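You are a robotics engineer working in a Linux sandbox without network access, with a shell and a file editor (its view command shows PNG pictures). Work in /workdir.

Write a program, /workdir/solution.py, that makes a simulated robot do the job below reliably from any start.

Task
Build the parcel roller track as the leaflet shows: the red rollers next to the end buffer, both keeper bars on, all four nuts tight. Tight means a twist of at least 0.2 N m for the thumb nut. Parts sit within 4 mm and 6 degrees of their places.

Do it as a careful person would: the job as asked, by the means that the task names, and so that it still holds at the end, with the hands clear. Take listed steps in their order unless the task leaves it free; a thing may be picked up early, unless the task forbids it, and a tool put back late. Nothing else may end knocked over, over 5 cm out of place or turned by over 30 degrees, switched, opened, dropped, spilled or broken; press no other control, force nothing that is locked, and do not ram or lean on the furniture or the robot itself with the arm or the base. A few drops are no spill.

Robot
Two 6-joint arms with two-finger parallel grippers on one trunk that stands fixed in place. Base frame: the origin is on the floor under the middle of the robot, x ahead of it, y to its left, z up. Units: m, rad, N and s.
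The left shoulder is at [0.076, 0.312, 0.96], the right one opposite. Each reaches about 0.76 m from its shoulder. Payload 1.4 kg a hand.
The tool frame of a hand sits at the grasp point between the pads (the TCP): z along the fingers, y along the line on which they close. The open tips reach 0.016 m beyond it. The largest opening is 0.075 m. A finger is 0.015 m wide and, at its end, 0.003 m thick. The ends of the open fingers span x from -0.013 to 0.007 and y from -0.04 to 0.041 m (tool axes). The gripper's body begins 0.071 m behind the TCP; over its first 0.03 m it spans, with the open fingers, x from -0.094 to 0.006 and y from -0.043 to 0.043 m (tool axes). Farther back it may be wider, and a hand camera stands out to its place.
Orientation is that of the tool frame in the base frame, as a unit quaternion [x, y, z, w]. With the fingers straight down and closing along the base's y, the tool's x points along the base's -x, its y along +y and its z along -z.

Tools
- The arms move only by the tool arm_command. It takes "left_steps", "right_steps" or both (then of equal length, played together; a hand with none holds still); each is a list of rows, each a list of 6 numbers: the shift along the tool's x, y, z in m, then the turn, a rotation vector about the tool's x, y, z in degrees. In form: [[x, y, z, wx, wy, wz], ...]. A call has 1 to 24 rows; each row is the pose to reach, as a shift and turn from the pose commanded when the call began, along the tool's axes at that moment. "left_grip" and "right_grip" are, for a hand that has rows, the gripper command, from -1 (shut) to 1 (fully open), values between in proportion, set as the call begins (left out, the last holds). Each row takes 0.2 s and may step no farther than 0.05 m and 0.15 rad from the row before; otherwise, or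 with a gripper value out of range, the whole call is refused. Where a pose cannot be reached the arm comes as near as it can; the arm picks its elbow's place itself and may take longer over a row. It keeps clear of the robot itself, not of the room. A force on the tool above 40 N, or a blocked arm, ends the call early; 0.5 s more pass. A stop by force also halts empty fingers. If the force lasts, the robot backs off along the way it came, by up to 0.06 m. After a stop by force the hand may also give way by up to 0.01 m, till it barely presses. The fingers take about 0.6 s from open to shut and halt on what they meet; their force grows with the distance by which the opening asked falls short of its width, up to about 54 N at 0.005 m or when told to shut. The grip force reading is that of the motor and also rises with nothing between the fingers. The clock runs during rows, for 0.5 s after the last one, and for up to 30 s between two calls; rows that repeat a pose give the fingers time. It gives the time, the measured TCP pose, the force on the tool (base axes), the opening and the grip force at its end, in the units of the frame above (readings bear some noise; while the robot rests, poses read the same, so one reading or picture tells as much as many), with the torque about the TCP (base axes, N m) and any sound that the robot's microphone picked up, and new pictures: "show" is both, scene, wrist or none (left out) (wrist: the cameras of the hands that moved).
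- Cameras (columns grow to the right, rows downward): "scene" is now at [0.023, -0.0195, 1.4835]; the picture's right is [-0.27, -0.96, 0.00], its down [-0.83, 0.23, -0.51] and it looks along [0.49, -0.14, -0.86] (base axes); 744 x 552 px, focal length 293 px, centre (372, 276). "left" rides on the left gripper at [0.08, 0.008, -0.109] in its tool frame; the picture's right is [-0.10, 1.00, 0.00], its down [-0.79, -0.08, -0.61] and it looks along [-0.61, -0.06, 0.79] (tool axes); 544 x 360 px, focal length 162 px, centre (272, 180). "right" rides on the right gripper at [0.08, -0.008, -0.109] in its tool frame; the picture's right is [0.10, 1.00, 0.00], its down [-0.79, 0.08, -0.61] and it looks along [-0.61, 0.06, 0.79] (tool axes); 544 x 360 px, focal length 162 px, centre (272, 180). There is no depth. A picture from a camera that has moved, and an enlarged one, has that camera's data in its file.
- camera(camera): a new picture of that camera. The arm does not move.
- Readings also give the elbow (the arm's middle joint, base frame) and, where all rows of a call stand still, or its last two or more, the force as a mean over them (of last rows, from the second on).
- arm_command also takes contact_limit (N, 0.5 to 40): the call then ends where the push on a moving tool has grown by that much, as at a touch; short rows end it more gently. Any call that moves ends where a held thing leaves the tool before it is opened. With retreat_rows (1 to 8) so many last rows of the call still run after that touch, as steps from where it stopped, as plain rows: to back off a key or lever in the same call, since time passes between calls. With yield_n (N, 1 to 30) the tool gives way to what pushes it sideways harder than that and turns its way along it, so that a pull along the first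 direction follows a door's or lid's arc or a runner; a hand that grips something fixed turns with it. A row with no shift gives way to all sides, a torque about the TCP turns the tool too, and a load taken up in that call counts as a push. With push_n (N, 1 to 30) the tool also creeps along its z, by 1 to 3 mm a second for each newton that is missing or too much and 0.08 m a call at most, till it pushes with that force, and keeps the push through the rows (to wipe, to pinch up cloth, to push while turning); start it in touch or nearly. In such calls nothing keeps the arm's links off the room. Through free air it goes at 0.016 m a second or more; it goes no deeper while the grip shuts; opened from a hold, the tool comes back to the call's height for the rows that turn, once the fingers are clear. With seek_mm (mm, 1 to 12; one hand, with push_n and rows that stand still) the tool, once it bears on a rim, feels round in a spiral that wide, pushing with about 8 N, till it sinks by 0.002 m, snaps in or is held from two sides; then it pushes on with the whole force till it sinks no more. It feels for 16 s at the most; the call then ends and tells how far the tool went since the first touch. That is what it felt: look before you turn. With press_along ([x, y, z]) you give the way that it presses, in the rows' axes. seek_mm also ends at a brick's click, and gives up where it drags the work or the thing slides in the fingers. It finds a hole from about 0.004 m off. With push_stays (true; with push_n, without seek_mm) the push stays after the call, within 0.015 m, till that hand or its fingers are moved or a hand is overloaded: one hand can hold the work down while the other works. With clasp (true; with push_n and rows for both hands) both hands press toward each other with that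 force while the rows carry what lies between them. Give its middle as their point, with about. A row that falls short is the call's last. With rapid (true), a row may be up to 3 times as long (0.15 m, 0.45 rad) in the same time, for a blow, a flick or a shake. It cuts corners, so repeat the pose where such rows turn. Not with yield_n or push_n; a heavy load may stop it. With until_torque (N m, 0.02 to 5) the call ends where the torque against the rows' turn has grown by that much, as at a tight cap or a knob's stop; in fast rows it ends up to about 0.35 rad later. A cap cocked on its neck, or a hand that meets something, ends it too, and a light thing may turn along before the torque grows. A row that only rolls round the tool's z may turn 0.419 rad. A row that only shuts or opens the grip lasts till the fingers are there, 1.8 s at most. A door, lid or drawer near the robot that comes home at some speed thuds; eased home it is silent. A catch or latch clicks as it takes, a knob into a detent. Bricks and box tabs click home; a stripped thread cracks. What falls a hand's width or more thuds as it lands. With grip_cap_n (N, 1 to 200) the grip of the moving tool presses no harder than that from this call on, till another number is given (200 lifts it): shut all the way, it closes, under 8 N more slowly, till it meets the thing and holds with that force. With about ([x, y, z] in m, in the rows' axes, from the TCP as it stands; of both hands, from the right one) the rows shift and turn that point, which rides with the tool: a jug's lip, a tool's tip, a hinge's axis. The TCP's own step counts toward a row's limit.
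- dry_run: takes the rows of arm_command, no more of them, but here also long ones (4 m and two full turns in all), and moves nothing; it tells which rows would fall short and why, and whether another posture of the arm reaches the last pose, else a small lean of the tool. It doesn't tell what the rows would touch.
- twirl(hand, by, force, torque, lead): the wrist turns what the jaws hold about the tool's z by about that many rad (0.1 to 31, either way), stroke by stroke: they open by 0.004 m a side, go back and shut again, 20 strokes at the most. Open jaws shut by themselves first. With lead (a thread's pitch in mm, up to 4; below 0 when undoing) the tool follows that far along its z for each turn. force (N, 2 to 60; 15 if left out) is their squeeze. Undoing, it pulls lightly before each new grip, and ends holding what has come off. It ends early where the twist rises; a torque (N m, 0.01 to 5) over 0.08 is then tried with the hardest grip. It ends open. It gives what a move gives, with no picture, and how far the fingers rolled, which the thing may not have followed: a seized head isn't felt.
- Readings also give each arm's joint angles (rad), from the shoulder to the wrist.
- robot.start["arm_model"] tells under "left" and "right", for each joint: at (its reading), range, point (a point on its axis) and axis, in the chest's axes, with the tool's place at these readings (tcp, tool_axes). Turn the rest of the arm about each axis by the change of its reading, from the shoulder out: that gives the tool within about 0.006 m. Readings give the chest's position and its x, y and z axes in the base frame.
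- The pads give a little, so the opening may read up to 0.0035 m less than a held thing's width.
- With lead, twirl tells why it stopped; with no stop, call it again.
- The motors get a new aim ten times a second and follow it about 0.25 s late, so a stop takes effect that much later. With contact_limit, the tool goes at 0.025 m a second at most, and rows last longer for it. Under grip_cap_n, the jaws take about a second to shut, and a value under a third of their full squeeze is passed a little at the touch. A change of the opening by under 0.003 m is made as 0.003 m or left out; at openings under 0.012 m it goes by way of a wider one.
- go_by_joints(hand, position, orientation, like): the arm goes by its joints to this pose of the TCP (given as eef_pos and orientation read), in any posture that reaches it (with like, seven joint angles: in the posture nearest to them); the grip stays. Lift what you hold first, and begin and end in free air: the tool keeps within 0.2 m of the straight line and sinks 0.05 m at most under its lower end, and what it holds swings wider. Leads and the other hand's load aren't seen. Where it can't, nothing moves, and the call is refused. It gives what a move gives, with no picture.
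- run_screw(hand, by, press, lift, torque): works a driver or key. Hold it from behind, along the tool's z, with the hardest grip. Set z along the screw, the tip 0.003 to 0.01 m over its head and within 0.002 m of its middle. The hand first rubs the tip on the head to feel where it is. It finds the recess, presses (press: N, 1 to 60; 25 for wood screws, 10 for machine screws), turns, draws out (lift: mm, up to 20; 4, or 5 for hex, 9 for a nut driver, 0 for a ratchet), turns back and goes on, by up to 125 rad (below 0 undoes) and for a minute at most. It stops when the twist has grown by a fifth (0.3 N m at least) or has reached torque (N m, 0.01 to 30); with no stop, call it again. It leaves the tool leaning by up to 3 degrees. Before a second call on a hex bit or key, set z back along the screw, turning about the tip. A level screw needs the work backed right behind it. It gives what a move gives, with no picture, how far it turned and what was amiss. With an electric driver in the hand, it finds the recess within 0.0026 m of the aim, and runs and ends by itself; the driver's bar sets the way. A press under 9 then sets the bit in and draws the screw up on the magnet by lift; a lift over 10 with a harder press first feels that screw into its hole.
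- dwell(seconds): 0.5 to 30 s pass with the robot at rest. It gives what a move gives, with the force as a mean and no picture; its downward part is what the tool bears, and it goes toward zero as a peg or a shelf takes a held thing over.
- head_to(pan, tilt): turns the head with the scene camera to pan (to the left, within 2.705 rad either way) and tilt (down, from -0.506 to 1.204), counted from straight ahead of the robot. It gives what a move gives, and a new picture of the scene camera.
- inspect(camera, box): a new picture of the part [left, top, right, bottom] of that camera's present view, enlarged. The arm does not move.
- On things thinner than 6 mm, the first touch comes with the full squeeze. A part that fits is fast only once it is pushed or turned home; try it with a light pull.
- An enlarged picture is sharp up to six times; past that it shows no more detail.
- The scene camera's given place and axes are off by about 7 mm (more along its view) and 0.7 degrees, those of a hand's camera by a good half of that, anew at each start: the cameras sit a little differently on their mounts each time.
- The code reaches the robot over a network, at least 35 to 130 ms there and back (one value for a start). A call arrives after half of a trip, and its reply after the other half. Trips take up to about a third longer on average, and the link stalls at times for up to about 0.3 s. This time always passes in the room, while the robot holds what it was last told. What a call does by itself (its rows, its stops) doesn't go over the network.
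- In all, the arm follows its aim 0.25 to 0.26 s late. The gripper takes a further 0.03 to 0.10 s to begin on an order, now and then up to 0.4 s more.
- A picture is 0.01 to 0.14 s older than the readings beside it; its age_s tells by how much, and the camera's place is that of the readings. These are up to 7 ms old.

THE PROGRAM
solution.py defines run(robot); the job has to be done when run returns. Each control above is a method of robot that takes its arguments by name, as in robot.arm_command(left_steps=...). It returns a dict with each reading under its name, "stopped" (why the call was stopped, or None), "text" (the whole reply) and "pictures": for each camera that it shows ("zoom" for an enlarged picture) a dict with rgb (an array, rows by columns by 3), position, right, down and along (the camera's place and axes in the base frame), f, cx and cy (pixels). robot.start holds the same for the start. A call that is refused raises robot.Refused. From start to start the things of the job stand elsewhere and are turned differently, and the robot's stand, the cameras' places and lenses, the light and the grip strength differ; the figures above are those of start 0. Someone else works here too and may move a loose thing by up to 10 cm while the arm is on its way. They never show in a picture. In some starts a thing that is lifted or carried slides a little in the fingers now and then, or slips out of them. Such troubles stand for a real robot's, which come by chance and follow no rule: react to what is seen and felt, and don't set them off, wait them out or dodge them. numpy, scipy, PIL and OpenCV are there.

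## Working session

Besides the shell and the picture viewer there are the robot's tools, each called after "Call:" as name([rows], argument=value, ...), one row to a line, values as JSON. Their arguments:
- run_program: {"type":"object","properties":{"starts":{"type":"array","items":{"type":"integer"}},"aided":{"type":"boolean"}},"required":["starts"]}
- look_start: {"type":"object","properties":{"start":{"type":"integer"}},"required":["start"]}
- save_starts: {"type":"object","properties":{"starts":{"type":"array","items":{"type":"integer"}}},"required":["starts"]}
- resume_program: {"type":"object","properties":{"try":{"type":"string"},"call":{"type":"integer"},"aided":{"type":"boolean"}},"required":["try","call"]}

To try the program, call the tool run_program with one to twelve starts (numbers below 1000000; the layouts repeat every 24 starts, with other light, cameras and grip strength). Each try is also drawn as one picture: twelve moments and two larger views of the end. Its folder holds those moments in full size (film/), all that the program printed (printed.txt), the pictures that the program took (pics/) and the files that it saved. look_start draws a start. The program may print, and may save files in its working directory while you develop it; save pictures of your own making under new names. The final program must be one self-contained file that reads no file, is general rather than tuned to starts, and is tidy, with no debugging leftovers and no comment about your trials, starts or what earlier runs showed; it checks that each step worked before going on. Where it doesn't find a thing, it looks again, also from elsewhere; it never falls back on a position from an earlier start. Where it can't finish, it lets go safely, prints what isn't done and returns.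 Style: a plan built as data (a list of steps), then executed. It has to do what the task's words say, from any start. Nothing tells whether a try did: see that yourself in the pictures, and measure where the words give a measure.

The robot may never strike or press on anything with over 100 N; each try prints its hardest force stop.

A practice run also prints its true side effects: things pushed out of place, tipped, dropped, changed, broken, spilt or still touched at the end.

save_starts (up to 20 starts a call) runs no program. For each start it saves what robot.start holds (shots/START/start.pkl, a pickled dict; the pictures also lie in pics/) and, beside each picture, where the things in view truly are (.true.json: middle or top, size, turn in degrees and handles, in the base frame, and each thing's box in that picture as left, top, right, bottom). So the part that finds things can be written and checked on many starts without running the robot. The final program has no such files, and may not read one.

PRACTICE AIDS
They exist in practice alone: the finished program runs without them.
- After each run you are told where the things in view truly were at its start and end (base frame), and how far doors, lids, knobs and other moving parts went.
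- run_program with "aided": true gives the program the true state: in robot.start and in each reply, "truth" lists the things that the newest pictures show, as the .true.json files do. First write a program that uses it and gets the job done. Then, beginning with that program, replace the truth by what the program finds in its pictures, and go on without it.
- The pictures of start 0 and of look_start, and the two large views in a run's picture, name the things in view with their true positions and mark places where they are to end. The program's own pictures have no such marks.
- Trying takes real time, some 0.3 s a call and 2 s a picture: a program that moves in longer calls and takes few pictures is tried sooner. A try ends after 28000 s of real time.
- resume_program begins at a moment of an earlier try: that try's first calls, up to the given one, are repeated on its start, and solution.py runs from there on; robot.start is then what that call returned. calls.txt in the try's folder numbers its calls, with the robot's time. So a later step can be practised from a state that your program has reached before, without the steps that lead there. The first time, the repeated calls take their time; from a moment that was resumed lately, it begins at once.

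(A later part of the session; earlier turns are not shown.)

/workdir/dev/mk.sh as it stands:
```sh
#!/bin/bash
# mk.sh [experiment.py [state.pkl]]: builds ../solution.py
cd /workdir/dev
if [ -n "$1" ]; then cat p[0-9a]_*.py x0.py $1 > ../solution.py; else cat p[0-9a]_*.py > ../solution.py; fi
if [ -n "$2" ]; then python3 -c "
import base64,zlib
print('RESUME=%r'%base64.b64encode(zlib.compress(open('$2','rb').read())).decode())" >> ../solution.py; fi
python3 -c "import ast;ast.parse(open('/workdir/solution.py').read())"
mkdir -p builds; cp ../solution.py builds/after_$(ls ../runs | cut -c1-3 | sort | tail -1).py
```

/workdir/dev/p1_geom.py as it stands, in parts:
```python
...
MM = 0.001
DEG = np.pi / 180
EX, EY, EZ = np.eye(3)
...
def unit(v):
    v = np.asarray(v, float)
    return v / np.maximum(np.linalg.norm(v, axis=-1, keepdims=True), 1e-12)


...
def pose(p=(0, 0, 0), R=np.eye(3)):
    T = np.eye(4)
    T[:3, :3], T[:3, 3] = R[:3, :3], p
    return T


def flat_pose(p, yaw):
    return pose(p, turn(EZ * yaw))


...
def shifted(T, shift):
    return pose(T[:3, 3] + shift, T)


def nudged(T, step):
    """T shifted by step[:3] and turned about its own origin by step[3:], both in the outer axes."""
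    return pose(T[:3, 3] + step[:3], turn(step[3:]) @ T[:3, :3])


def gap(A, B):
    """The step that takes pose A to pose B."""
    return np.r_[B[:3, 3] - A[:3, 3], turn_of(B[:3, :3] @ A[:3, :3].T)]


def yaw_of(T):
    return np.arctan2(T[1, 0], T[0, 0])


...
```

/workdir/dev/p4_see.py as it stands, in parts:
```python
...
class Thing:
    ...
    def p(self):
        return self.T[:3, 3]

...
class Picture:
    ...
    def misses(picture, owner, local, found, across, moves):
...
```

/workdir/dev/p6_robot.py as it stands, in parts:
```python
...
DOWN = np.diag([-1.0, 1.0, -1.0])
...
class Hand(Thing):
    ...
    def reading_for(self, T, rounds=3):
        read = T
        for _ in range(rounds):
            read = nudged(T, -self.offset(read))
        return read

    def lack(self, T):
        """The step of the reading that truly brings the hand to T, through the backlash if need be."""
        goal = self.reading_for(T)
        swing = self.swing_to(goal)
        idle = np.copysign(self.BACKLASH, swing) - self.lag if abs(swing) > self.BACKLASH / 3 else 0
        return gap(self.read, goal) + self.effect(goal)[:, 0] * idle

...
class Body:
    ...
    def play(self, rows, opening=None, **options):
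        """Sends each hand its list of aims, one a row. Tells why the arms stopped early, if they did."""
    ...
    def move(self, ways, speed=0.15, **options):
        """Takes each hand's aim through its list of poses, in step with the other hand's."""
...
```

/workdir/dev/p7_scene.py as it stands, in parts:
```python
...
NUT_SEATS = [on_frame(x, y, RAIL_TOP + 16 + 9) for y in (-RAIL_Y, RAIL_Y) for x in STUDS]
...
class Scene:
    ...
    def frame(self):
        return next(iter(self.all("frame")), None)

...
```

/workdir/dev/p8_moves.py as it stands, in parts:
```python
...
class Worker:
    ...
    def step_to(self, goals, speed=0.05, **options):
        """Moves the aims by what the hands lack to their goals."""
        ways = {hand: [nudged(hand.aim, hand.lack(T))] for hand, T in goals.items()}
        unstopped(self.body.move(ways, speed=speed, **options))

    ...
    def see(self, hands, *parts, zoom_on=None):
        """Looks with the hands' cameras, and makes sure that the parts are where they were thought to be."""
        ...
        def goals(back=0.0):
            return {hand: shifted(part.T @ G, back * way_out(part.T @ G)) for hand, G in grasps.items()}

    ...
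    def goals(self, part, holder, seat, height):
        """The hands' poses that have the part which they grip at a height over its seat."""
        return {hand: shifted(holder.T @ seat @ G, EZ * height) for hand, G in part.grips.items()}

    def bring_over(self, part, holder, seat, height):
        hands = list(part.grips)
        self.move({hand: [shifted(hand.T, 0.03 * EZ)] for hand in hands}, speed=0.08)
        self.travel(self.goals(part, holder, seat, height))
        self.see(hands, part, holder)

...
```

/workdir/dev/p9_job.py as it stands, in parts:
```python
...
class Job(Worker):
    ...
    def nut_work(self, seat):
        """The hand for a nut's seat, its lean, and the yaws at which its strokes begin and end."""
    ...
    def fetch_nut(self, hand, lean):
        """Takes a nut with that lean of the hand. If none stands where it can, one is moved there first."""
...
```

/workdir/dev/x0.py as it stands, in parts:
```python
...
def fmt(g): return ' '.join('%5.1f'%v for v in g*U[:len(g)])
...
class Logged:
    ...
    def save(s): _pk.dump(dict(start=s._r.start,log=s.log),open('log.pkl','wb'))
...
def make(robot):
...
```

Call:
resume_program(try="035_start101", call=526)

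```text
start 101: the program ran to its end; ended at 1018 s after 56 calls; force stops 0; side effects: track nut is still touched; picture: runs/036_start101/film.png
truly, at the start (base frame, m): steel roller middle [0.515, 0.314, 0.765], turned -66.0 degrees; steel roller middle [0.533, 0.273, 0.765], turned -66.0 degrees; steel roller middle [0.569, 0.191, 0.765], turned -66.0 degrees; steel roller middle [0.523, -0.393, 0.765], turned -95.0 degrees; steel roller middle [0.515, -0.483, 0.765], turned -95.0 degrees; steel roller middle [0.511, -0.528, 0.765], turned -95.0 degrees; brake roller middle [0.551, 0.232, 0.765], turned -66.0 degrees; brake roller middle [0.519, -0.438, 0.765], turned -95.0 degrees; keeper bar middle [0.343, -0.112, 0.748], turned -92.0 degrees; keeper bar middle [0.401, -0.102, 0.748], turned -89.0 degrees; end buffer middle [0.648, -0.228, 0.765], turned -2.0 degrees; thumb nut middle [0.353, 0.12, 0.749], turned 102.0 degrees; thumb nut middle [0.354, 0.187, 0.749], turned -147.0 degrees; thumb nut middle [0.364, -0.354, 0.749], turned 54.0 degrees; thumb nut middle [0.356, -0.407, 0.749], turned 1.0 degrees; roller rest middle [0.542, 0.252, 0.754], turned -66.0 degrees
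truly, at the end (base frame, m): steel roller middle [0.468, 0.06, 0.78], turned -88.0 degrees; steel roller middle [0.471, -0.03, 0.78], turned -88.0 degrees; steel roller middle [0.47, 0.015, 0.78], turned -88.0 degrees; steel roller middle [0.475, -0.165, 0.78], turned -88.0 degrees; steel roller middle [0.473, -0.075, 0.78], turned -88.0 degrees; steel roller middle [0.474, -0.12, 0.78], turned -88.0 degrees; brake roller middle [0.478, -0.255, 0.78], turned -88.0 degrees; brake roller middle [0.477, -0.21, 0.78], turned -88.0 degrees; keeper bar middle [0.547, -0.096, 0.793], turned -88.0 degrees; keeper bar middle [0.396, -0.1, 0.793], turned -88.0 degrees; end buffer middle [0.648, -0.228, 0.765], turned -2.0 degrees; thumb nut middle [0.512, 0.1, 0.813], turned 84.0 degrees; thumb nut middle [0.391, 0.087, 0.81], turned 165.0 degrees; thumb nut middle [0.394, -0.45, 0.749], turned 54.0 degrees; thumb nut middle [0.403, -0.287, 0.81], turned -22.0 degrees; roller rest middle [0.539, 0.253, 0.754], turned -66.0 degrees
35 45.0 -90.0
0 0 0 |  -2.1   0.4  13.2 |  -2.4   2.5   4.1 | 18.3 s [ 4.7 -4.3  4.9] room 0.142 ["left joints allow a turn about the tool's z of: [2.094, -2.094]", 'the left tool went since the first touch: [-0.0008, 0.0006, -0.0012]']
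     lifted  -6.4   4.3   4.9 [ 6.4 -4.1 -4.4]
1 2 0 |  -0.3   2.3  15.1 |  -4.0   0.2  11.9 | 17.8 s [ 2.7 -1.6  5. ] room 0.117 ["left joints allow a turn about the tool's z of: [2.094, -1.92]", 'the left tool went since the first touch: [-0.0006, -0.0015, -0.001]']
     lifted -35.1  10.6   4.1 [ 0.8 -0.3 -0.6]
2 -2 0 | -11.0  -0.5   9.4 | -14.1   4.2   5.7 | 17.4 s [-4.1 -0.9 10.2] room 0.139 ["left joints allow a turn about the tool's z of: [2.094, -2.094]", 'the left tool went since the first touch: [-0.0026, 0.0032, -0.0021]']
     lifted -31.8  23.7  -2.5 [-2.3 -0.5 -1.1]
3 0 2 |   1.2   1.3  16.8 |  -0.1   1.6   6.5 | 4.6 s [ 0.3 -0.5  1. ] room 0.097 ["left joints allow a turn about the tool's z of: [2.094, -2.094]", 'the left tool went since the first touch: [-0.0009, -0.0004, -0.0063]', 'stopped in row 3 (left hand): it sank and bears again, or is held from two sides; the commanded pose is now the measured one']
     lifted  -0.0   1.0  31.9 [-1.4  0.9 -2.1]
4 0 -2 |  -0.2  -2.9  16.7 |   4.5  -3.6  11.9 | 18.1 s [-4.3  1.5  9.2] room 0.119 ["left joints allow a turn about the tool's z of: [2.094, -2.094]", 'the left tool went since the first touch: [0.001, 0.0, 0.0006]']
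     lifted  -4.6   4.6  12.6 [ 2.1 -0.7  1.6]
5 0 0 |  -1.3   0.9  14.2 |  -1.4   4.1   4.4 | 17.8 s [ 1.2 -5.4  6. ] room 0.133 ["left joints allow a turn about the tool's z of: [2.094, -2.094]", 'the left tool went since the first touch: [-0.0005, 0.0007, -0.0011]']
     lifted  -5.3   6.6   5.3 [ 1.9 -5.8 -7.2]
6 2 2 |  -9.5  18.3  11.8 | -34.5  28.0 -57.6 | 22.8 s [-0.5  1.4  0.9] room 0.130 ["left joints allow a turn about the tool's z of: [2.094, -1.92]", 'the left tool went since the first touch: [-0.0126, 0.0007, -0.0158]']
     lifted -39.3  29.4 -35.6 [-1.   0.  -1.1]
7 -2 -2 |  -2.2  -3.4  18.7 |   0.3  -4.0  12.7 | 18.2 s [ 1.6 -1.6  6.4] room 0.135 ["left joints allow a turn about the tool's z of: [2.094, -2.094]", 'the left tool went since the first touch: [-0.0002, -0.0003, 0.0007]']
     lifted -29.4   9.6   3.6 [-3.4  1.6  0.3]
```

```bash
cd /workdir/dev; export OMP_NUM_THREADS=1 OPENBLAS_NUM_THREADS=1; cat > e19.py <<'E'
INDEX=2
def run(robot):
    robot=Logged(robot)
    try:
        j=make(robot); frame=j.scene.frame; seat=NUT_SEATS[INDEX]
        hand,lean,begin,end=j.nut_work(seat); print(lean,begin/DEG,end/DEG)
        nut=j.fetch_nut(hand,lean)
        spin=(begin+end)/2-yaw_of(frame.T@seat@nut.grips[hand]@pose(R=DOWN)); seat=seat@flat_pose((0,0,0),spin); depth=0.013
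        j.bring_over(nut,frame,seat,depth+0.016)
        out=unit((hand.p-hand.chain.base)*(1,1,0)); side=np.cross(EZ,out); A=np.array([out,side,EZ])
        def lower(h):
            j.step_to(j.goals(nut,frame,aim,depth+h)); return j.misses(nut,seat)
        rows=np.arange(1,25); fade=np.minimum(1,(24-rows)/3)[:,None]; w=2*np.pi*rows
        P=[np.c_[6*np.sin(w/24),4.5*np.sin(w/6),0*rows]*MM@A,
           np.c_[7*np.sin(w/8),4.5*np.cos(w/8),0*rows]*MM@A*(0.5+rows/48)[:,None]*fade,
           np.c_[7*np.sin(w/5),4.5*np.sin(w/8),0*rows]*MM@A*fade]
        rng=np.random.default_rng(1); G0=nut.grips[hand].copy()
        m=lambda:fmt(A@(hand.p-j.goals(nut,frame,seat,0.0)[hand][:3,3]))
        for k in range(18):
            if k%3==0: a=rng.uniform(0,7); d=1.5*np.array([np.cos(a),np.sin(a),0])
            aim=shifted(seat,d*MM@A@frame.T[:3,:3])
            lower(0.008); j.see([hand],nut,frame,zoom_on=nut); lower(0.003); s=m(); h=lower(-0.005)[1]; s+=' |'+m()
            for n in range(4):
                if depth-h>0.0055: break
                T=j.goals(nut,frame,aim,depth)[hand]; T=shifted(T,EZ*(hand.p[2]-T[2,3]-0.002))
                step=hand.lack(T)
                j.body.play({hand:[shifted(nudged(hand.aim,step*min(1,r/4)),v) for r,v in zip(rows,P[k%3])]})
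                h=j.misses(nut,seat)[1]; s+=' ||'+m()+' F%.0f'%hand.force[2]
            print(k%3,'%4.1f %4.1f'%tuple(d[:2]),s,'G',fmt(gap(G0,nut.grips[hand])))
            j.move({hand:[T] for hand,T in j.goals(nut,frame,seat,depth+0.02).items()},speed=0.05)
    finally:
        robot.save()
E
./mk.sh e19.py ../runs/035_start101/state_526.pkl
```

```text
(no output)
```

Call:
resume_program(try="035_start101", call=526)

```text
start 101: the program ran to its end; ended at 1139 s after 154 calls; force stops 0; side effects: track nut is still touched; picture: runs/037_start101/film.png
truly, at the start (base frame, m): steel roller middle [0.515, 0.314, 0.765], turned -66.0 degrees; steel roller middle [0.533, 0.273, 0.765], turned -66.0 degrees; steel roller middle [0.569, 0.191, 0.765], turned -66.0 degrees; steel roller middle [0.523, -0.393, 0.765], turned -95.0 degrees; steel roller middle [0.515, -0.483, 0.765], turned -95.0 degrees; steel roller middle [0.511, -0.528, 0.765], turned -95.0 degrees; brake roller middle [0.551, 0.232, 0.765], turned -66.0 degrees; brake roller middle [0.519, -0.438, 0.765], turned -95.0 degrees; keeper bar middle [0.343, -0.112, 0.748], turned -92.0 degrees; keeper bar middle [0.401, -0.102, 0.748], turned -89.0 degrees; end buffer middle [0.648, -0.228, 0.765], turned -2.0 degrees; thumb nut middle [0.353, 0.12, 0.749], turned 102.0 degrees; thumb nut middle [0.354, 0.187, 0.749], turned -147.0 degrees; thumb nut middle [0.364, -0.354, 0.749], turned 54.0 degrees; thumb nut middle [0.356, -0.407, 0.749], turned 1.0 degrees; roller rest middle [0.542, 0.252, 0.754], turned -66.0 degrees
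truly, at the end (base frame, m): steel roller middle [0.476, 0.058, 0.78], turned -89.0 degrees; steel roller middle [0.476, -0.031, 0.78], turned -90.0 degrees; steel roller middle [0.476, 0.014, 0.78], turned -90.0 degrees; steel roller middle [0.478, -0.166, 0.78], turned -89.0 degrees; steel roller middle [0.477, -0.076, 0.78], turned -89.0 degrees; steel roller middle [0.478, -0.121, 0.78], turned -89.0 degrees; brake roller middle [0.479, -0.256, 0.78], turned -89.0 degrees; brake roller middle [0.478, -0.211, 0.78], turned -90.0 degrees; keeper bar middle [0.552, -0.098, 0.793], turned -89.0 degrees; keeper bar middle [0.401, -0.099, 0.793], turned -89.0 degrees; end buffer middle [0.648, -0.228, 0.765], turned -2.0 degrees; thumb nut middle [0.551, 0.088, 0.839], turned 83.0 degrees; thumb nut middle [0.4, 0.088, 0.81], turned 164.0 degrees; thumb nut middle [0.394, -0.45, 0.749], turned 54.0 degrees; thumb nut middle [0.403, -0.286, 0.81], turned -24.0 degrees; roller rest middle [0.539, 0.253, 0.754], turned -66.0 degrees
35 45.0 -90.0
0 -1.4 -0.6  -3.9   0.0  14.5 | -0.2  -0.8  12.2 || -2.6  -0.8   6.2 F-1 G   2.0  -1.5  -0.9   0.7  -0.4   0.0
1 -1.4 -0.6  -1.2  -1.0  18.5 | -0.9  -0.2  12.6 || -1.5   0.3   5.7 F-0 G   2.0  -1.6  -1.0   0.8  -0.8   0.0
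2 -1.4 -0.6  -0.6  -0.8  20.2 | -0.9  -0.1  12.8 || -1.3  -0.3   6.7 F2 G   2.0  -1.6  -1.0   0.6  -1.3   0.0
0  1.4  0.5   2.0   0.3  16.7 |  4.3   1.5  13.5 ||  4.1   1.1  13.4 F1 ||  3.4  -0.3  13.1 F2 ||  3.0   1.4  13.7 F0 ||  3.8   1.0  13.2 F1 G   2.2  -1.7  -1.1   0.8  -1.1   0.0
1  1.4  0.5   3.5  -0.1  16.1 |  5.8   0.5  14.3 ||  4.2   0.6  13.8 F-0 ||  4.0   1.4  13.5 F1 ||  2.7   1.6  13.3 F2 ||  2.7   1.2  13.2 F2 G   2.2  -1.7  -1.1   0.8  -1.3   0.0
2  1.4  0.5   1.3   0.5  17.9 |  4.9   0.3  13.4 ||  7.6   2.2  13.4 F1 || -0.8   0.1   6.8 F1 G   2.2  -1.7  -1.2   0.8  -1.5   0.0
0  0.8  1.3  -0.5   1.7  14.5 |  0.3   1.4  12.9 ||  0.2   0.8  12.4 F4 ||  0.2   0.4  12.5 F1 ||  0.2   0.9  12.0 F4 ||  0.0   1.6  11.4 F4 G   2.3  -1.8  -1.3   1.1  -1.1   0.0
1  0.8  1.3   2.4   1.0  15.0 |  4.4   1.7  13.5 ||  3.4   0.7  13.9 F-0 ||  3.4   2.0  13.1 F2 ||  1.7   1.5  13.3 F2 ||  1.8   3.1  13.3 F2 G   2.2  -1.8  -1.3   1.0  -1.2   0.0
2  0.8  1.3   1.9   0.3  20.4 |  1.1   1.6  13.6 || -0.4   0.7   6.7 F3 G   2.2  -1.8  -1.3   0.9  -1.3   0.0
0  1.4  0.5  -0.8   0.8  13.4 |  0.0   0.7  12.0 || -0.2   0.3  11.6 F3 || -0.6  -0.8   5.9 F2 G   2.5  -1.9  -1.5   1.1  -0.6  -0.0
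1  1.4  0.5   0.3   0.4  15.9 |  0.5   0.4  12.2 ||  0.2   0.7  12.3 F2 ||  0.2   1.8  11.9 F3 ||  0.3   0.8  11.6 F6 || -0.2   1.0   5.5 F4 G   2.6  -1.9  -1.5   1.2  -0.2  -0.0
2  1.4  0.5  -0.5  -0.3  15.7 |  0.8  -0.4  13.1 ||  0.7   1.0  12.0 F5 ||  0.1   1.1  11.7 F5 || -0.7   0.9   5.9 F3 G   2.9  -2.1  -1.8   1.7   0.5  -0.0
0 -0.9  1.2  -0.4   0.9  16.0 | -0.7   1.0   7.9 || -0.9   0.6   6.7 F1 G   3.0  -2.2  -2.0   1.9   0.8  -0.0
1 -0.9  1.2   0.4   1.3  19.0 | -0.3   1.3  12.2 || -1.3   0.5   5.9 F0 G   3.0  -2.1  -2.0   1.5   0.6  -0.0
2 -0.9  1.2  -0.3   0.8  19.1 | -0.9   1.5  12.7 || -1.2   1.7   6.6 F1 G   2.9  -2.1  -2.0   1.4   0.2  -0.0
0 -1.5  0.3  -0.5   0.2  22.9 | -1.0   0.2   8.2 || -1.2   0.5   5.9 F-1 G   2.9  -2.1  -2.0   1.6   0.1  -0.0
1 -1.5  0.3  -1.0  -0.1  19.5 |  0.4   0.1  13.0 || -1.6   0.7   6.0 F-2 G   2.9  -2.1  -2.0   1.4  -0.2  -0.0
2 -1.5  0.3   0.4   0.0  19.3 | -1.8   0.2   9.9 || -1.2   0.9   6.3 F-0 G   2.8  -2.1  -1.9   1.3  -0.4  -0.0
```

```bash
cd /workdir/dev; export OMP_NUM_THREADS=1 OPENBLAS_NUM_THREADS=1; python3 - <<'E'
s=open('e19.py').read()
a=s.index("        P=["); b=s.index("        rng=")
s=s[:a]+'''        P=[np.c_[11*np.sin(w/5),9*np.sin(w/8),0*rows]*MM*fade,
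           np.c_[12*np.sin(w/5),6*np.sin(w/8),0*rows]*MM@A*fade,
           np.c_[12*np.sin(w/8),7*np.sin(w/3.5),0*rows]*MM@A*fade]
'''+s[b:]
s=s.replace("zip(rows,P[k%3])","zip(rows,P[k%3]*(0.6,0.8,1,1)[n])")
open('e19.py','w').write(s)
E
./mk.sh e19.py ../runs/035_start101/state_526.pkl
```

```text
(no output)
```

Call:
resume_program(try="035_start101", call=526)

```text
start 101: the program ran to its end; ended at 1094 s after 145 calls; force stops 0; side effects: track nut is still touched; picture: runs/038_start101/film.png
truly, at the start (base frame, m): steel roller middle [0.515, 0.314, 0.765], turned -66.0 degrees; steel roller middle [0.533, 0.273, 0.765], turned -66.0 degrees; steel roller middle [0.569, 0.191, 0.765], turned -66.0 degrees; steel roller middle [0.523, -0.393, 0.765], turned -95.0 degrees; steel roller middle [0.515, -0.483, 0.765], turned -95.0 degrees; steel roller middle [0.511, -0.528, 0.765], turned -95.0 degrees; brake roller middle [0.551, 0.232, 0.765], turned -66.0 degrees; brake roller middle [0.519, -0.438, 0.765], turned -95.0 degrees; keeper bar middle [0.343, -0.112, 0.748], turned -92.0 degrees; keeper bar middle [0.401, -0.102, 0.748], turned -89.0 degrees; end buffer middle [0.648, -0.228, 0.765], turned -2.0 degrees; thumb nut middle [0.353, 0.12, 0.749], turned 102.0 degrees; thumb nut middle [0.354, 0.187, 0.749], turned -147.0 degrees; thumb nut middle [0.364, -0.354, 0.749], turned 54.0 degrees; thumb nut middle [0.356, -0.407, 0.749], turned 1.0 degrees; roller rest middle [0.542, 0.252, 0.754], turned -66.0 degrees
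truly, at the end (base frame, m): steel roller middle [0.477, 0.058, 0.78], turned -90.0 degrees; steel roller middle [0.477, -0.032, 0.78], turned -90.0 degrees; steel roller middle [0.477, 0.013, 0.78], turned -90.0 degrees; steel roller middle [0.478, -0.167, 0.78], turned -90.0 degrees; steel roller middle [0.478, -0.076, 0.78], turned -89.0 degrees; steel roller middle [0.478, -0.121, 0.78], turned -90.0 degrees; brake roller middle [0.479, -0.256, 0.78], turned -90.0 degrees; brake roller middle [0.479, -0.211, 0.78], turned -90.0 degrees; keeper bar middle [0.552, -0.099, 0.793], turned -89.0 degrees; keeper bar middle [0.401, -0.099, 0.793], turned -90.0 degrees; end buffer middle [0.648, -0.228, 0.765], turned -2.0 degrees; thumb nut middle [0.548, 0.09, 0.835], turned 83.0 degrees; thumb nut middle [0.4, 0.088, 0.81], turned 163.0 degrees; thumb nut middle [0.394, -0.45, 0.749], turned 54.0 degrees; thumb nut middle [0.403, -0.286, 0.81], turned -24.0 degrees; roller rest middle [0.539, 0.253, 0.754], turned -66.0 degrees
35 45.0 -90.0
0 -1.4 -0.6  -0.7   1.0  16.0 | -0.9   1.1  10.2 ||  0.1   0.1   6.9 F2 G   2.0  -1.0  -0.8  -0.3   1.0  -0.0
1 -1.4 -0.6  -2.1  -1.0  18.1 |  0.4  -0.1  12.4 || -1.3   0.4   5.8 F3 G   2.4  -1.3  -0.9  -0.1   0.9   0.0
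2 -1.4 -0.6  -2.2  -1.5  16.1 |  1.6  -1.5  13.3 ||  2.4  -0.6  13.0 F0 || -0.9  -0.4   6.5 F-1 G   2.5  -1.4  -0.9  -0.0   0.4   0.0
0  1.4  0.5   2.6   0.8  22.3 |  4.0   1.6  12.9 ||  8.4   1.2  13.7 F3 ||  4.8  -1.4  13.3 F3 || -1.2   1.3   6.4 F0 G   2.6  -1.4  -1.1  -0.3   0.3  -0.0
1  1.4  0.5   0.3   0.3  18.5 |  4.7   0.5  13.7 || 10.0   1.7   9.0 F0 || -1.4   1.3   6.5 F2 G   2.8  -1.5  -1.2  -0.1   1.0   0.0
2  1.4  0.5   2.5  -0.3  16.2 |  3.5   0.0  13.1 ||  7.4   1.9  13.6 F0 || -1.0   1.1   6.4 F1 G   2.9  -1.5  -1.3   0.3   1.4   0.0
0  0.8  1.3   0.6   2.8  21.0 |  3.0   2.0  12.8 ||  9.7   0.9   9.1 F0 || -2.0   0.6   5.9 F1 G   3.0  -1.6  -1.4   0.4   1.7   0.0
1  0.8  1.3   0.9   1.0  17.2 |  4.5   1.1  13.4 ||  7.1   2.8  13.8 F3 || -0.2   2.3   6.9 F-0 G   3.0  -1.6  -1.4   0.4   1.9   0.0
2  0.8  1.3   1.4   0.7  21.6 |  0.4   1.7  12.5 || -1.0   1.7   6.2 F1 G   3.1  -1.6  -1.5   0.6   2.0   0.0
0  1.4  0.5   2.2  -0.6  22.6 |  1.7   1.4  12.9 ||  8.9   0.9  12.8 F1 || -1.2   0.4   6.4 F-1 G   3.2  -1.7  -1.6   0.8   2.1   0.0
1  1.4  0.5  -0.5   1.4  13.6 |  0.5   0.9  12.4 ||  0.4   1.8  11.5 F2 || -0.7   0.3   5.5 F2 G   3.1  -1.7  -1.5   1.0   2.7   0.0
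2  1.4  0.5   2.6  -1.6  22.6 |  1.8   0.7  12.9 || 10.2   1.5  10.4 F0 || -1.4   0.6   6.1 F-2 G   3.3  -1.8  -1.5   1.2   2.9   0.0
0 -0.9  1.2   1.7   0.5  21.2 | -0.9   1.8   8.1 || -0.6   1.3   5.9 F1 G   3.2  -1.7  -1.5   1.3   3.0   0.0
1 -0.9  1.2   1.4   0.7  22.8 | -0.3   2.7  11.3 || -1.3   3.5   5.8 F1 G   3.3  -1.7  -1.5   1.0   2.7   0.0
2 -0.9  1.2   0.3   1.9  19.3 | -1.0   1.4  11.5 || -1.3   1.7   4.9 F-2 G   3.3  -1.8  -1.6   0.8   2.5   0.0
0 -1.5  0.3  -0.2  -0.6  18.9 | -1.4  -0.6  12.0 || -0.6   0.4   6.3 F-0 G   3.2  -1.7  -1.5   0.7   2.1   0.0
1 -1.5  0.3  -2.5  -0.1  16.2 |  1.4   0.8  15.5 || -2.3   1.3   8.2 F-1 || -1.9   0.1   4.9 F-0 G   3.1  -1.7  -1.4   0.6   1.7   0.0
2 -1.5  0.3  -1.6  -0.2  17.4 | -0.4   0.6  11.5 || -0.2  -0.9   6.1 F-1 G   3.0  -1.7  -1.3   0.7   1.6   0.0
```

```bash
cd /workdir/dev; export OMP_NUM_THREADS=1 OPENBLAS_NUM_THREADS=1; cat > e19.py <<'E'
INDEX=2
def run(robot):
    robot=Logged(robot)
    try:
        j=make(robot); frame=j.scene.frame; seat=NUT_SEATS[INDEX]
        hand,lean,begin,end=j.nut_work(seat); print(lean,begin/DEG,end/DEG)
        nut=j.fetch_nut(hand,lean)
        spin=(begin+end)/2-yaw_of(frame.T@seat@nut.grips[hand]@pose(R=DOWN)); seat=seat@flat_pose((0,0,0),spin); depth=0.013
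        j.bring_over(nut,frame,seat,depth+0.016)
        out=unit((hand.p-hand.chain.base)*(1,1,0)); side=np.cross(EZ,out); A=np.array([out,side,EZ])
        def lower(h):
            j.step_to(j.goals(nut,frame,aim,depth+h)); return j.misses(nut,seat)
        rows=np.arange(1,25); w=2*np.pi*rows
        def rub(h,width,ramp,fade):
            P=np.c_[12*np.sin(w/5),7*np.sin(w/8),0*rows]*MM@A*np.minimum(1,(24-rows)/fade)[:,None]*width
            step=gap(hand.read,hand.reading_for(j.goals(nut,frame,aim,depth+h)[hand]))
            j.body.play({hand:[shifted(nudged(hand.aim,step*min(1,r/ramp)),v) for r,v in zip(rows,P)]})
        rng=np.random.default_rng(1); G0=nut.grips[hand].copy(); F0=frame.T
        m=lambda:fmt(A@(hand.p-j.goals(nut,frame,seat,0.0)[hand][:3,3]))
        for k in range(18):
            if k%3==0: a=rng.uniform(0,7); d=1.5*np.array([np.cos(a),np.sin(a),0])
            aim=shifted(seat,(d-(1,0,0))*MM@A@frame.T[:3,:3])
            rub(0.007,0.7,6,18); s='sag'+fmt(A@(hand.aim-hand.read)[:3,3]); j.see([hand],nut,frame,zoom_on=nut); s+=' |'+m()
            if k%3==0: rub(-0.008,0.6,24,4)
            else:
                rub(-0.003,(0.6,0.8)[k%3-1],6,4); s+=' |'+m(); lower(-0.008)
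            s+=' ||'+m()+' F%.0f'%hand.force[2]
            print(k%3,'%4.1f %4.1f'%tuple(d[:2]),s,'fr',fmt((frame.T@seat-F0@seat)[:2,3]))
            j.move({hand:[T] for hand,T in j.goals(nut,frame,seat,depth+0.02).items()},speed=0.05)
    finally:
        robot.save()
E
./mk.sh e19.py ../runs/035_start101/state_526.pkl
```

```text
(no output)
```

Call:
resume_program(try="035_start101", call=526)

```text
start 101: the program ran to its end; ended at 1093 s after 112 calls; force stops 0; side effects: track nut is still touched; picture: runs/039_start101/film.png
truly, at the start (base frame, m): steel roller middle [0.515, 0.314, 0.765], turned -66.0 degrees; steel roller middle [0.533, 0.273, 0.765], turned -66.0 degrees; steel roller middle [0.569, 0.191, 0.765], turned -66.0 degrees; steel roller middle [0.523, -0.393, 0.765], turned -95.0 degrees; steel roller middle [0.515, -0.483, 0.765], turned -95.0 degrees; steel roller middle [0.511, -0.528, 0.765], turned -95.0 degrees; brake roller middle [0.551, 0.232, 0.765], turned -66.0 degrees; brake roller middle [0.519, -0.438, 0.765], turned -95.0 degrees; keeper bar middle [0.343, -0.112, 0.748], turned -92.0 degrees; keeper bar middle [0.401, -0.102, 0.748], turned -89.0 degrees; end buffer middle [0.648, -0.228, 0.765], turned -2.0 degrees; thumb nut middle [0.353, 0.12, 0.749], turned 102.0 degrees; thumb nut middle [0.354, 0.187, 0.749], turned -147.0 degrees; thumb nut middle [0.364, -0.354, 0.749], turned 54.0 degrees; thumb nut middle [0.356, -0.407, 0.749], turned 1.0 degrees; roller rest middle [0.542, 0.252, 0.754], turned -66.0 degrees
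truly, at the end (base frame, m): steel roller middle [0.474, 0.059, 0.78], turned -89.0 degrees; steel roller middle [0.475, -0.031, 0.78], turned -89.0 degrees; steel roller middle [0.475, 0.014, 0.78], turned -89.0 degrees; steel roller middle [0.477, -0.166, 0.78], turned -89.0 degrees; steel roller middle [0.476, -0.076, 0.78], turned -89.0 degrees; steel roller middle [0.477, -0.121, 0.78], turned -89.0 degrees; brake roller middle [0.479, -0.256, 0.78], turned -89.0 degrees; brake roller middle [0.478, -0.211, 0.78], turned -89.0 degrees; keeper bar middle [0.551, -0.098, 0.793], turned -89.0 degrees; keeper bar middle [0.4, -0.099, 0.793], turned -89.0 degrees; end buffer middle [0.648, -0.228, 0.765], turned -2.0 degrees; thumb nut middle [0.545, 0.091, 0.834], turned 83.0 degrees; thumb nut middle [0.398, 0.088, 0.81], turned 164.0 degrees; thumb nut middle [0.394, -0.45, 0.749], turned 54.0 degrees; thumb nut middle [0.403, -0.286, 0.81], turned -24.0 degrees; roller rest middle [0.539, 0.253, 0.754], turned -66.0 degrees
35 45.0 -90.0
0 -1.4 -0.6 sag  1.3   2.2   1.7 | -3.0   1.3  17.8 || -1.4   1.1   5.4 F1 fr   0.1  -0.4
1 -1.4 -0.6 sag  1.4   2.3   2.6 | -2.1  -3.6  22.4 |  1.7  -1.0  13.2 ||  2.0  -1.1  13.4 F4 fr  -0.1   0.1
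2 -1.4 -0.6 sag  1.5   2.6   2.4 |  0.1   0.1  24.5 |  3.1  -0.4  13.3 ||  2.5  -0.3  13.1 F2 fr  -0.3  -0.2
0  1.4  0.5 sag  2.9   2.4   5.9 |  0.1  -1.1  23.4 ||  5.2   1.4  13.2 F2 fr  -0.3  -0.5
1  1.4  0.5 sag  1.0   2.1   1.7 |  4.2  -3.6  27.2 | -0.9  -2.3   6.7 || -0.5  -1.1   6.8 F-2 fr  -0.2   0.2
2  1.4  0.5 sag  1.5   2.5   0.8 |  3.0   2.2  25.4 | -0.4   1.3   7.0 || -0.4   0.2   6.5 F2 fr  -1.6   0.3
0  0.8  1.3 sag  2.7   3.4   4.8 | -1.6  -1.9  16.4 ||  0.2   0.4  12.3 F2 fr  -1.2   0.5
1  0.8  1.3 sag  2.1   1.5   3.0 |  0.4   0.3  25.7 |  1.1   1.1  13.6 ||  0.8   1.4  12.7 F5 fr  -1.6   0.4
2  0.8  1.3 sag  2.8   2.6   4.7 |  1.6   1.2  23.3 |  2.5   1.7  13.2 ||  3.9   1.5  12.9 F5 fr  -1.7  -0.1
0  1.4  0.5 sag  2.5   3.1   2.1 |  1.4  -2.5  27.4 ||  7.4   0.9  13.5 F3 fr  -1.6   0.0
1  1.4  0.5 sag  3.2   2.2   3.3 |  2.4  -1.7  27.0 | -1.1  -1.7   6.9 || -0.9  -1.1   6.6 F1 fr  -1.5   0.4
2  1.4  0.5 sag  2.5   3.0   3.9 | -0.6   0.0  25.3 |  3.8  -0.2  13.3 ||  4.6   0.6  12.6 F3 fr  -2.0   0.5
0 -0.9  1.2 sag  2.4   2.2   3.1 | -0.8  -0.9  25.2 || -0.4  -0.7   6.3 F0 fr  -1.8   0.6
1 -0.9  1.2 sag  2.0   2.3   2.2 | -2.3   2.4  23.1 | -1.3   2.3   7.1 || -1.0   1.9   6.5 F4 fr  -3.0   0.3
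2 -0.9  1.2 sag  0.6   2.3   0.3 | -0.9  -3.2  26.8 | -1.3  -0.5   7.0 || -1.1   0.8   7.1 F1 fr  -3.3   0.9
0 -1.5  0.3 sag  4.1   1.0   3.8 | -3.3  -0.2  20.7 || -0.3   0.9   6.1 F2 fr  -4.0   1.7
1 -1.5  0.3 sag  2.2   2.1   2.8 | -4.2  -1.1  22.4 |  1.7  -1.2  13.3 ||  2.2  -0.8  12.6 F3 fr  -4.4   1.9
2 -1.5  0.3 sag  3.7   1.7   4.3 | -1.2   0.8  25.0 |  2.0  -0.8  12.6 ||  1.8  -0.6  12.2 F4 fr  -4.4   1.9
```

```bash
cd /workdir/dev; export OMP_NUM_THREADS=1 OPENBLAS_NUM_THREADS=1; cat > e19.py <<'E'
INDEX=2
def run(robot):
    robot=Logged(robot)
    try:
        j=make(robot); frame=j.scene.frame; seat=NUT_SEATS[INDEX]
        hand,lean,begin,end=j.nut_work(seat); print(lean,begin/DEG,end/DEG)
        nut=j.fetch_nut(hand,lean)
        spin=(begin+end)/2-yaw_of(frame.T@seat@nut.grips[hand]@pose(R=DOWN)); seat=seat@flat_pose((0,0,0),spin); depth=0.013
        j.bring_over(nut,frame,seat,depth+0.016)
        out=unit((hand.p-hand.chain.base)*(1,1,0)); side=np.cross(EZ,out); A=np.array([out,side,EZ])
        def lower(h):
            j.step_to(j.goals(nut,frame,aim,depth+h)); return j.misses(nut,seat)
        rows=np.arange(1,13); w=2*np.pi*rows
        rng=np.random.default_rng(1); G0=nut.grips[hand].copy(); F0=frame.T
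        miss=lambda s:A@(hand.p-j.goals(nut,frame,s,0.0)[hand][:3,3])
        m=lambda:'%.1f %.1f %.1f'%tuple(miss(seat)/MM)
        for k in range(18):
            if k%3==0: a=rng.uniform(0,7); d=1.5*np.array([np.cos(a),np.sin(a),0])
            aim=shifted(seat,d*MM@A@frame.T[:3,:3])
            lower(0.008); j.see([hand],nut,frame,zoom_on=nut); lower(0.003); lower(-0.005); s=m()
            way=-np.sign(miss(aim)[0])
            for n in range(8):
                v=miss(aim)
                if depth-v[2]>0.0045: break
                if v[0]*way>0.0035: way=-way
                step=np.array([way*0.0045,-v[1],-0.0005])@A
                j.body.play({hand:[shifted(hand.aim,step*r/12+side*(4,5.5,7)[k%3]*MM*np.sin(2*np.pi*r/6)) for r in rows]})
                s+=' | '+m()+' F%.0f'%hand.force[2]
            print(k%3,'%4.1f %4.1f:'%tuple(d[:2]),s,'fr',fmt((frame.T@seat-F0@seat)[:2,3]))
            j.move({hand:[T] for hand,T in j.goals(nut,frame,seat,depth+0.02).items()},speed=0.05)
        print('G',fmt(gap(G0,nut.grips[hand])))
    finally:
        robot.save()
E
./mk.sh e19.py ../runs/035_start101/state_526.pkl
```

```text
(no output)
```

Call:
resume_program(try="035_start101", call=526)

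```text
start 101: the program ran to its end; ended at 1157 s after 189 calls; force stops 0; side effects: track nut is still touched; picture: runs/040_start101/film.png
truly, at the start (base frame, m): steel roller middle [0.515, 0.314, 0.765], turned -66.0 degrees; steel roller middle [0.533, 0.273, 0.765], turned -66.0 degrees; steel roller middle [0.569, 0.191, 0.765], turned -66.0 degrees; steel roller middle [0.523, -0.393, 0.765], turned -95.0 degrees; steel roller middle [0.515, -0.483, 0.765], turned -95.0 degrees; steel roller middle [0.511, -0.528, 0.765], turned -95.0 degrees; brake roller middle [0.551, 0.232, 0.765], turned -66.0 degrees; brake roller middle [0.519, -0.438, 0.765], turned -95.0 degrees; keeper bar middle [0.343, -0.112, 0.748], turned -92.0 degrees; keeper bar middle [0.401, -0.102, 0.748], turned -89.0 degrees; end buffer middle [0.648, -0.228, 0.765], turned -2.0 degrees; thumb nut middle [0.353, 0.12, 0.749], turned 102.0 degrees; thumb nut middle [0.354, 0.187, 0.749], turned -147.0 degrees; thumb nut middle [0.364, -0.354, 0.749], turned 54.0 degrees; thumb nut middle [0.356, -0.407, 0.749], turned 1.0 degrees; roller rest middle [0.542, 0.252, 0.754], turned -66.0 degrees
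truly, at the end (base frame, m): steel roller middle [0.466, 0.06, 0.78], turned -88.0 degrees; steel roller middle [0.47, -0.029, 0.78], turned -88.0 degrees; steel roller middle [0.468, 0.016, 0.78], turned -88.0 degrees; steel roller middle [0.475, -0.164, 0.78], turned -88.0 degrees; steel roller middle [0.472, -0.074, 0.78], turned -88.0 degrees; steel roller middle [0.473, -0.119, 0.78], turned -88.0 degrees; brake roller middle [0.478, -0.254, 0.78], turned -88.0 degrees; brake roller middle [0.476, -0.209, 0.78], turned -88.0 degrees; keeper bar middle [0.547, -0.094, 0.793], turned -88.0 degrees; keeper bar middle [0.396, -0.099, 0.793], turned -88.0 degrees; end buffer middle [0.648, -0.228, 0.765], turned -2.0 degrees; thumb nut middle [0.535, 0.094, 0.835], turned 84.0 degrees; thumb nut middle [0.389, 0.087, 0.81], turned 165.0 degrees; thumb nut middle [0.394, -0.45, 0.749], turned 54.0 degrees; thumb nut middle [0.403, -0.286, 0.81], turned -22.0 degrees; roller rest middle [0.539, 0.253, 0.754], turned -66.0 degrees
35 45.0 -90.0
0 -1.4 -0.6: -0.9 0.7 6.6 fr   0.1  -0.1
1 -1.4 -0.6: 0.1 -0.6 13.6 | -1.8 -0.5 7.0 F2 fr  -0.6   0.0
2 -1.4 -0.6: -0.6 0.4 8.4 fr  -2.1   0.5
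0  1.4  0.5: 4.4 1.3 13.3 | 4.6 0.9 13.6 F3 | 3.6 1.5 14.3 F0 | -0.4 1.9 13.6 F3 | -3.6 1.7 13.4 F3 | -4.6 1.0 13.3 F2 | -2.2 0.4 12.0 F1 | -1.6 -0.1 6.3 F1 fr  -1.9   0.8
1  1.4  0.5: 4.9 2.7 13.2 | 4.5 1.4 13.2 F1 | 1.8 -0.2 13.2 F2 | -2.9 -1.0 11.2 F-0 | -2.5 -1.2 9.8 F0 | -1.6 -0.6 6.5 F-0 fr  -2.6   1.0
2  1.4  0.5: 3.9 1.0 12.6 | 4.1 2.0 13.4 F3 | 3.0 1.9 13.3 F2 | -0.6 0.0 13.0 F2 | -3.3 0.3 10.4 F-0 | -3.1 0.3 10.1 F1 | -2.5 -0.0 5.8 F-1 fr  -3.1   1.1
0  0.8  1.3: 2.6 3.3 12.9 | 3.4 4.5 13.4 F4 | 1.3 3.8 13.7 F1 | -3.1 0.3 11.1 F0 | -2.8 -0.4 10.7 F0 | -2.2 -0.8 6.1 F-1 fr  -3.7   1.3
1  0.8  1.3: 2.4 3.7 12.8 | 2.4 4.5 13.1 F2 | -0.4 1.7 13.2 F2 | -2.8 0.4 9.5 F-1 | -2.9 0.1 10.8 F-0 | -1.7 -0.0 8.4 F0 fr  -4.0   1.5
2  0.8  1.3: 3.1 1.7 12.4 | 3.2 3.1 12.8 F1 | 1.9 1.6 12.9 F0 | -2.8 1.3 10.1 F0 | -2.3 1.3 8.4 F0 fr  -4.2   1.6
0  1.4  0.5: 5.0 0.2 12.7 | 4.9 0.7 13.0 F2 | 3.5 1.5 13.2 F0 | -2.4 2.1 11.0 F1 | -2.0 1.1 9.2 F-0 | -1.4 1.3 6.5 F-1 fr  -4.2   1.6
1  1.4  0.5: 5.1 0.3 13.5 | 5.1 0.3 13.5 F2 | 3.2 0.7 13.6 F3 | -2.6 0.8 11.6 F-1 | -2.2 0.7 9.8 F-0 | -2.1 1.5 6.1 F1 fr  -4.6   1.6
2  1.4  0.5: 5.0 0.9 13.3 | 5.1 4.7 13.6 F2 | 2.5 2.3 13.7 F2 | -1.5 0.2 13.6 F1 | -5.1 -1.0 13.1 F2 | -6.7 -1.0 12.7 F3 | -2.7 -0.4 8.9 F-0 | -1.9 0.4 6.5 F2 fr  -5.8   2.2
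0 -0.9  1.2: 1.9 1.9 13.0 | 2.0 2.3 13.6 F1 | -0.4 1.6 13.3 F2 | -3.2 0.5 10.8 F-0 | -3.9 -0.7 11.7 F-1 | -12.5 0.9 12.9 F1 | -12.5 1.1 12.6 F0 | -10.7 2.0 12.7 F4 | -6.3 2.1 12.7 F4 fr  -6.2   2.5
1 -0.9  1.2: -1.7 1.0 6.3 fr  -6.3   2.5
2 -0.9  1.2: -0.1 -0.3 12.2 | -2.3 0.1 10.7 F-0 | -2.6 0.4 8.8 F1 | -3.2 0.7 8.7 F-0 | -3.7 0.1 11.5 F-2 | -17.4 5.7 8.8 F-1 | -19.6 4.0 3.2 F2 fr  -6.6   3.0
0 -1.5  0.3: -0.5 1.3 10.5 | -1.8 -0.2 7.2 F-1 fr  -6.6   3.0
1 -1.5  0.3: -0.7 -0.0 12.4 | -2.2 1.1 9.1 F-1 | -2.4 -0.1 10.3 F-0 | -5.5 -0.9 12.9 F-2 | -6.5 -1.2 12.6 F-0 | -2.5 -1.1 11.2 F1 | -0.1 0.4 12.1 F0 | 0.8 1.5 12.4 F1 | 1.3 1.5 12.5 F3 fr -11.1   4.7
2 -1.5  0.3: -0.5 0.3 7.7 fr -11.2   5.0
G   1.1  -0.8   0.3  -2.5  -4.4  -0.0
```

```bash
cd /workdir/dev; export OMP_NUM_THREADS=1 OPENBLAS_NUM_THREADS=1; python3 - <<'E'
s=open('e19.py').read()
a=s.index("            aim=shifted(seat,d"); b=s.index("                s+=' | '+m()")
s=s[:a]+'''            centre=shifted(seat,d*MM@A@frame.T[:3,:3]); aim=shifted(centre,-4*MM*out@frame.T[:3,:3])
            lower(0.008); j.see([hand],nut,frame,zoom_on=nut); lower(0.003); s=m(); lower(-0.003); s+=' ; '+m()
            for n in range(8):
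                v=miss(centre)
                if depth-v[2]>0.0055 or v[0]>0.004: break
                step=np.array([0.003,-v[1],-0.001])@A
                j.body.play({hand:[shifted(hand.aim,step*r/12+side*(4,5.5,7)[k%3]*MM*np.sin(2*np.pi*r/6)) for r in rows]})
'''+s[b:]
open('e19.py','w').write(s)
E
./mk.sh e19.py ../runs/035_start101/state_526.pkl
```

```text
(no output)
```

Call:
resume_program(try="035_start101", call=526)

```text
start 101: the program ran to its end; ended at 1160 s after 190 calls; force stops 0; side effects: track nut is still touched; picture: runs/041_start101/film.png
truly, at the start (base frame, m): steel roller middle [0.515, 0.314, 0.765], turned -66.0 degrees; steel roller middle [0.533, 0.273, 0.765], turned -66.0 degrees; steel roller middle [0.569, 0.191, 0.765], turned -66.0 degrees; steel roller middle [0.523, -0.393, 0.765], turned -95.0 degrees; steel roller middle [0.515, -0.483, 0.765], turned -95.0 degrees; steel roller middle [0.511, -0.528, 0.765], turned -95.0 degrees; brake roller middle [0.551, 0.232, 0.765], turned -66.0 degrees; brake roller middle [0.519, -0.438, 0.765], turned -95.0 degrees; keeper bar middle [0.343, -0.112, 0.748], turned -92.0 degrees; keeper bar middle [0.401, -0.102, 0.748], turned -89.0 degrees; end buffer middle [0.648, -0.228, 0.765], turned -2.0 degrees; thumb nut middle [0.353, 0.12, 0.749], turned 102.0 degrees; thumb nut middle [0.354, 0.187, 0.749], turned -147.0 degrees; thumb nut middle [0.364, -0.354, 0.749], turned 54.0 degrees; thumb nut middle [0.356, -0.407, 0.749], turned 1.0 degrees; roller rest middle [0.542, 0.252, 0.754], turned -66.0 degrees
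truly, at the end (base frame, m): steel roller middle [0.479, 0.058, 0.78], turned -90.0 degrees; steel roller middle [0.479, -0.032, 0.78], turned -90.0 degrees; steel roller middle [0.479, 0.013, 0.78], turned -90.0 degrees; steel roller middle [0.479, -0.167, 0.78], turned -90.0 degrees; steel roller middle [0.479, -0.077, 0.78], turned -90.0 degrees; steel roller middle [0.479, -0.122, 0.78], turned -90.0 degrees; brake roller middle [0.479, -0.257, 0.78], turned -90.0 degrees; brake roller middle [0.479, -0.212, 0.78], turned -90.0 degrees; keeper bar middle [0.553, -0.1, 0.793], turned -90.0 degrees; keeper bar middle [0.403, -0.099, 0.793], turned -90.0 degrees; end buffer middle [0.648, -0.228, 0.765], turned -2.0 degrees; thumb nut middle [0.546, 0.088, 0.834], turned 82.0 degrees; thumb nut middle [0.403, 0.088, 0.81], turned 163.0 degrees; thumb nut middle [0.394, -0.45, 0.749], turned 54.0 degrees; thumb nut middle [0.403, -0.286, 0.81], turned -24.0 degrees; roller rest middle [0.539, 0.253, 0.754], turned -66.0 degrees
35 45.0 -90.0
0 -1.4 -0.6: -4.8 0.7 20.6 ; -4.9 0.1 12.5 | -0.9 -0.8 12.3 F1 | 3.7 -0.9 12.5 F0 fr   0.9  -0.3
1 -1.4 -0.6: -4.3 -0.7 18.9 ; -3.9 -0.8 16.9 | -3.8 -1.7 12.4 F0 | -0.1 -0.9 11.3 F-0 | 0.8 -0.4 11.9 F1 | 1.2 -0.4 11.8 F3 | 1.2 -0.2 11.8 F3 | 1.8 -0.8 11.8 F4 | 1.9 0.4 11.3 F6 | 2.6 0.8 10.7 F8 fr   0.1  -0.1
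2 -1.4 -0.6: -5.1 0.4 18.4 ; -4.1 0.3 15.3 | -1.9 -3.0 12.5 F0 | -0.6 -0.4 11.8 F1 | -0.1 0.1 11.9 F3 | 0.2 0.3 11.6 F3 | 0.5 0.5 11.6 F2 | 0.8 -0.4 11.4 F4 | 1.2 -0.4 11.2 F4 | 1.4 -0.2 11.2 F7 fr   0.3  -0.3
0  1.4  0.5: -1.1 -0.1 17.7 ; -3.2 2.2 12.7 | -1.4 0.4 11.7 F0 | 3.7 0.9 12.9 F0 | 7.1 0.5 13.2 F0 fr   0.3  -0.0
1  1.4  0.5: -1.2 1.2 20.4 ; -1.7 0.9 13.8 | -1.1 0.8 10.3 F0 | -0.8 0.4 6.3 F0 fr   0.2  -0.3
2  1.4  0.5: -3.0 -0.2 18.1 ; -2.7 0.5 13.3 | -1.3 1.4 6.7 F0 fr   0.2  -0.3
0  0.8  1.3: -1.5 1.5 20.8 ; -3.1 1.7 12.0 | -1.4 1.3 10.1 F-1 | -1.7 1.5 5.8 F1 fr   0.1  -0.5
1  0.8  1.3: -2.6 2.4 20.2 ; -2.4 1.6 13.0 | -0.9 1.0 11.7 F1 | 0.5 0.8 12.5 F0 | 0.8 0.5 11.7 F1 | 1.0 1.0 11.7 F2 | 1.4 1.0 11.6 F5 | 2.0 1.0 11.2 F5 | 2.1 1.9 11.4 F6 | 2.8 1.8 11.2 F9 fr  -0.0   0.0
2  0.8  1.3: -0.1 1.3 23.5 ; -3.9 1.3 12.8 | -1.1 1.3 7.7 F-0 | -0.9 0.0 5.9 F1 fr  -0.1  -0.1
0  1.4  0.5: -2.3 0.7 20.1 ; -1.2 0.7 14.1 | -0.1 1.4 12.8 F1 | 0.1 1.3 12.7 F2 | 0.6 1.7 12.4 F2 | 0.9 1.7 12.4 F4 | 1.3 0.5 12.2 F5 | 1.6 -0.1 12.2 F6 | 2.0 -0.6 12.0 F6 | 2.4 -0.5 11.7 F8 fr   0.1  -0.2
1  1.4  0.5: -1.1 0.8 18.3 ; -0.8 -0.8 15.7 | -0.5 -0.8 13.2 F1 | 5.2 1.3 13.2 F0 | 8.1 2.4 13.1 F0 fr  -0.2  -0.1
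2  1.4  0.5: -1.1 -0.6 21.7 ; -1.9 0.6 12.3 | -1.0 1.9 8.5 F-0 | -1.1 0.3 7.1 F1 fr  -0.1  -0.5
0 -0.9  1.2: -6.2 -1.3 22.0 ; -1.9 0.6 11.2 | -1.4 1.9 11.5 F1 | -1.1 1.2 6.0 F-1 fr  -0.1  -0.2
1 -0.9  1.2: -5.3 0.0 17.5 ; -2.5 2.5 15.3 | -2.4 2.3 13.5 F-1 | 0.5 -0.3 14.2 F-0 | 4.5 2.4 12.5 F0 fr  -0.0  -0.2
2 -0.9  1.2: -5.5 1.0 17.3 ; -4.3 0.8 13.7 | -1.2 -0.6 12.9 F-0 | 1.2 1.2 13.1 F-1 | 1.3 0.8 12.7 F1 | 1.6 1.1 12.8 F2 | 2.1 1.5 12.3 F2 | 2.6 2.2 12.1 F5 | 2.5 2.7 12.1 F6 | 3.2 1.7 12.3 F6 fr  -0.2  -0.1
0 -1.5  0.3: -4.3 -2.5 19.5 ; -4.8 -1.5 12.9 | -1.8 2.6 13.0 F0 | 3.0 2.6 13.5 F2 fr   0.0  -0.2
1 -1.5  0.3: -4.7 -0.0 22.4 ; -4.8 -0.3 12.7 | -2.1 0.6 11.2 F1 | -1.6 1.4 6.9 F0 fr  -0.0  -0.3
2 -1.5  0.3: -4.3 -1.7 19.3 ; -5.1 0.4 14.8 | -2.8 1.0 13.4 F1 | -1.1 1.4 11.9 F0 | -0.8 1.9 11.5 F2 | -0.3 1.0 11.8 F2 | -0.0 1.3 11.4 F3 | 0.4 0.9 11.6 F5 | 0.7 0.5 11.2 F5 | 1.5 -0.1 11.0 F6 fr   0.1  -0.5
G   2.4  -1.6  -0.9   1.6   2.1  -0.0
```

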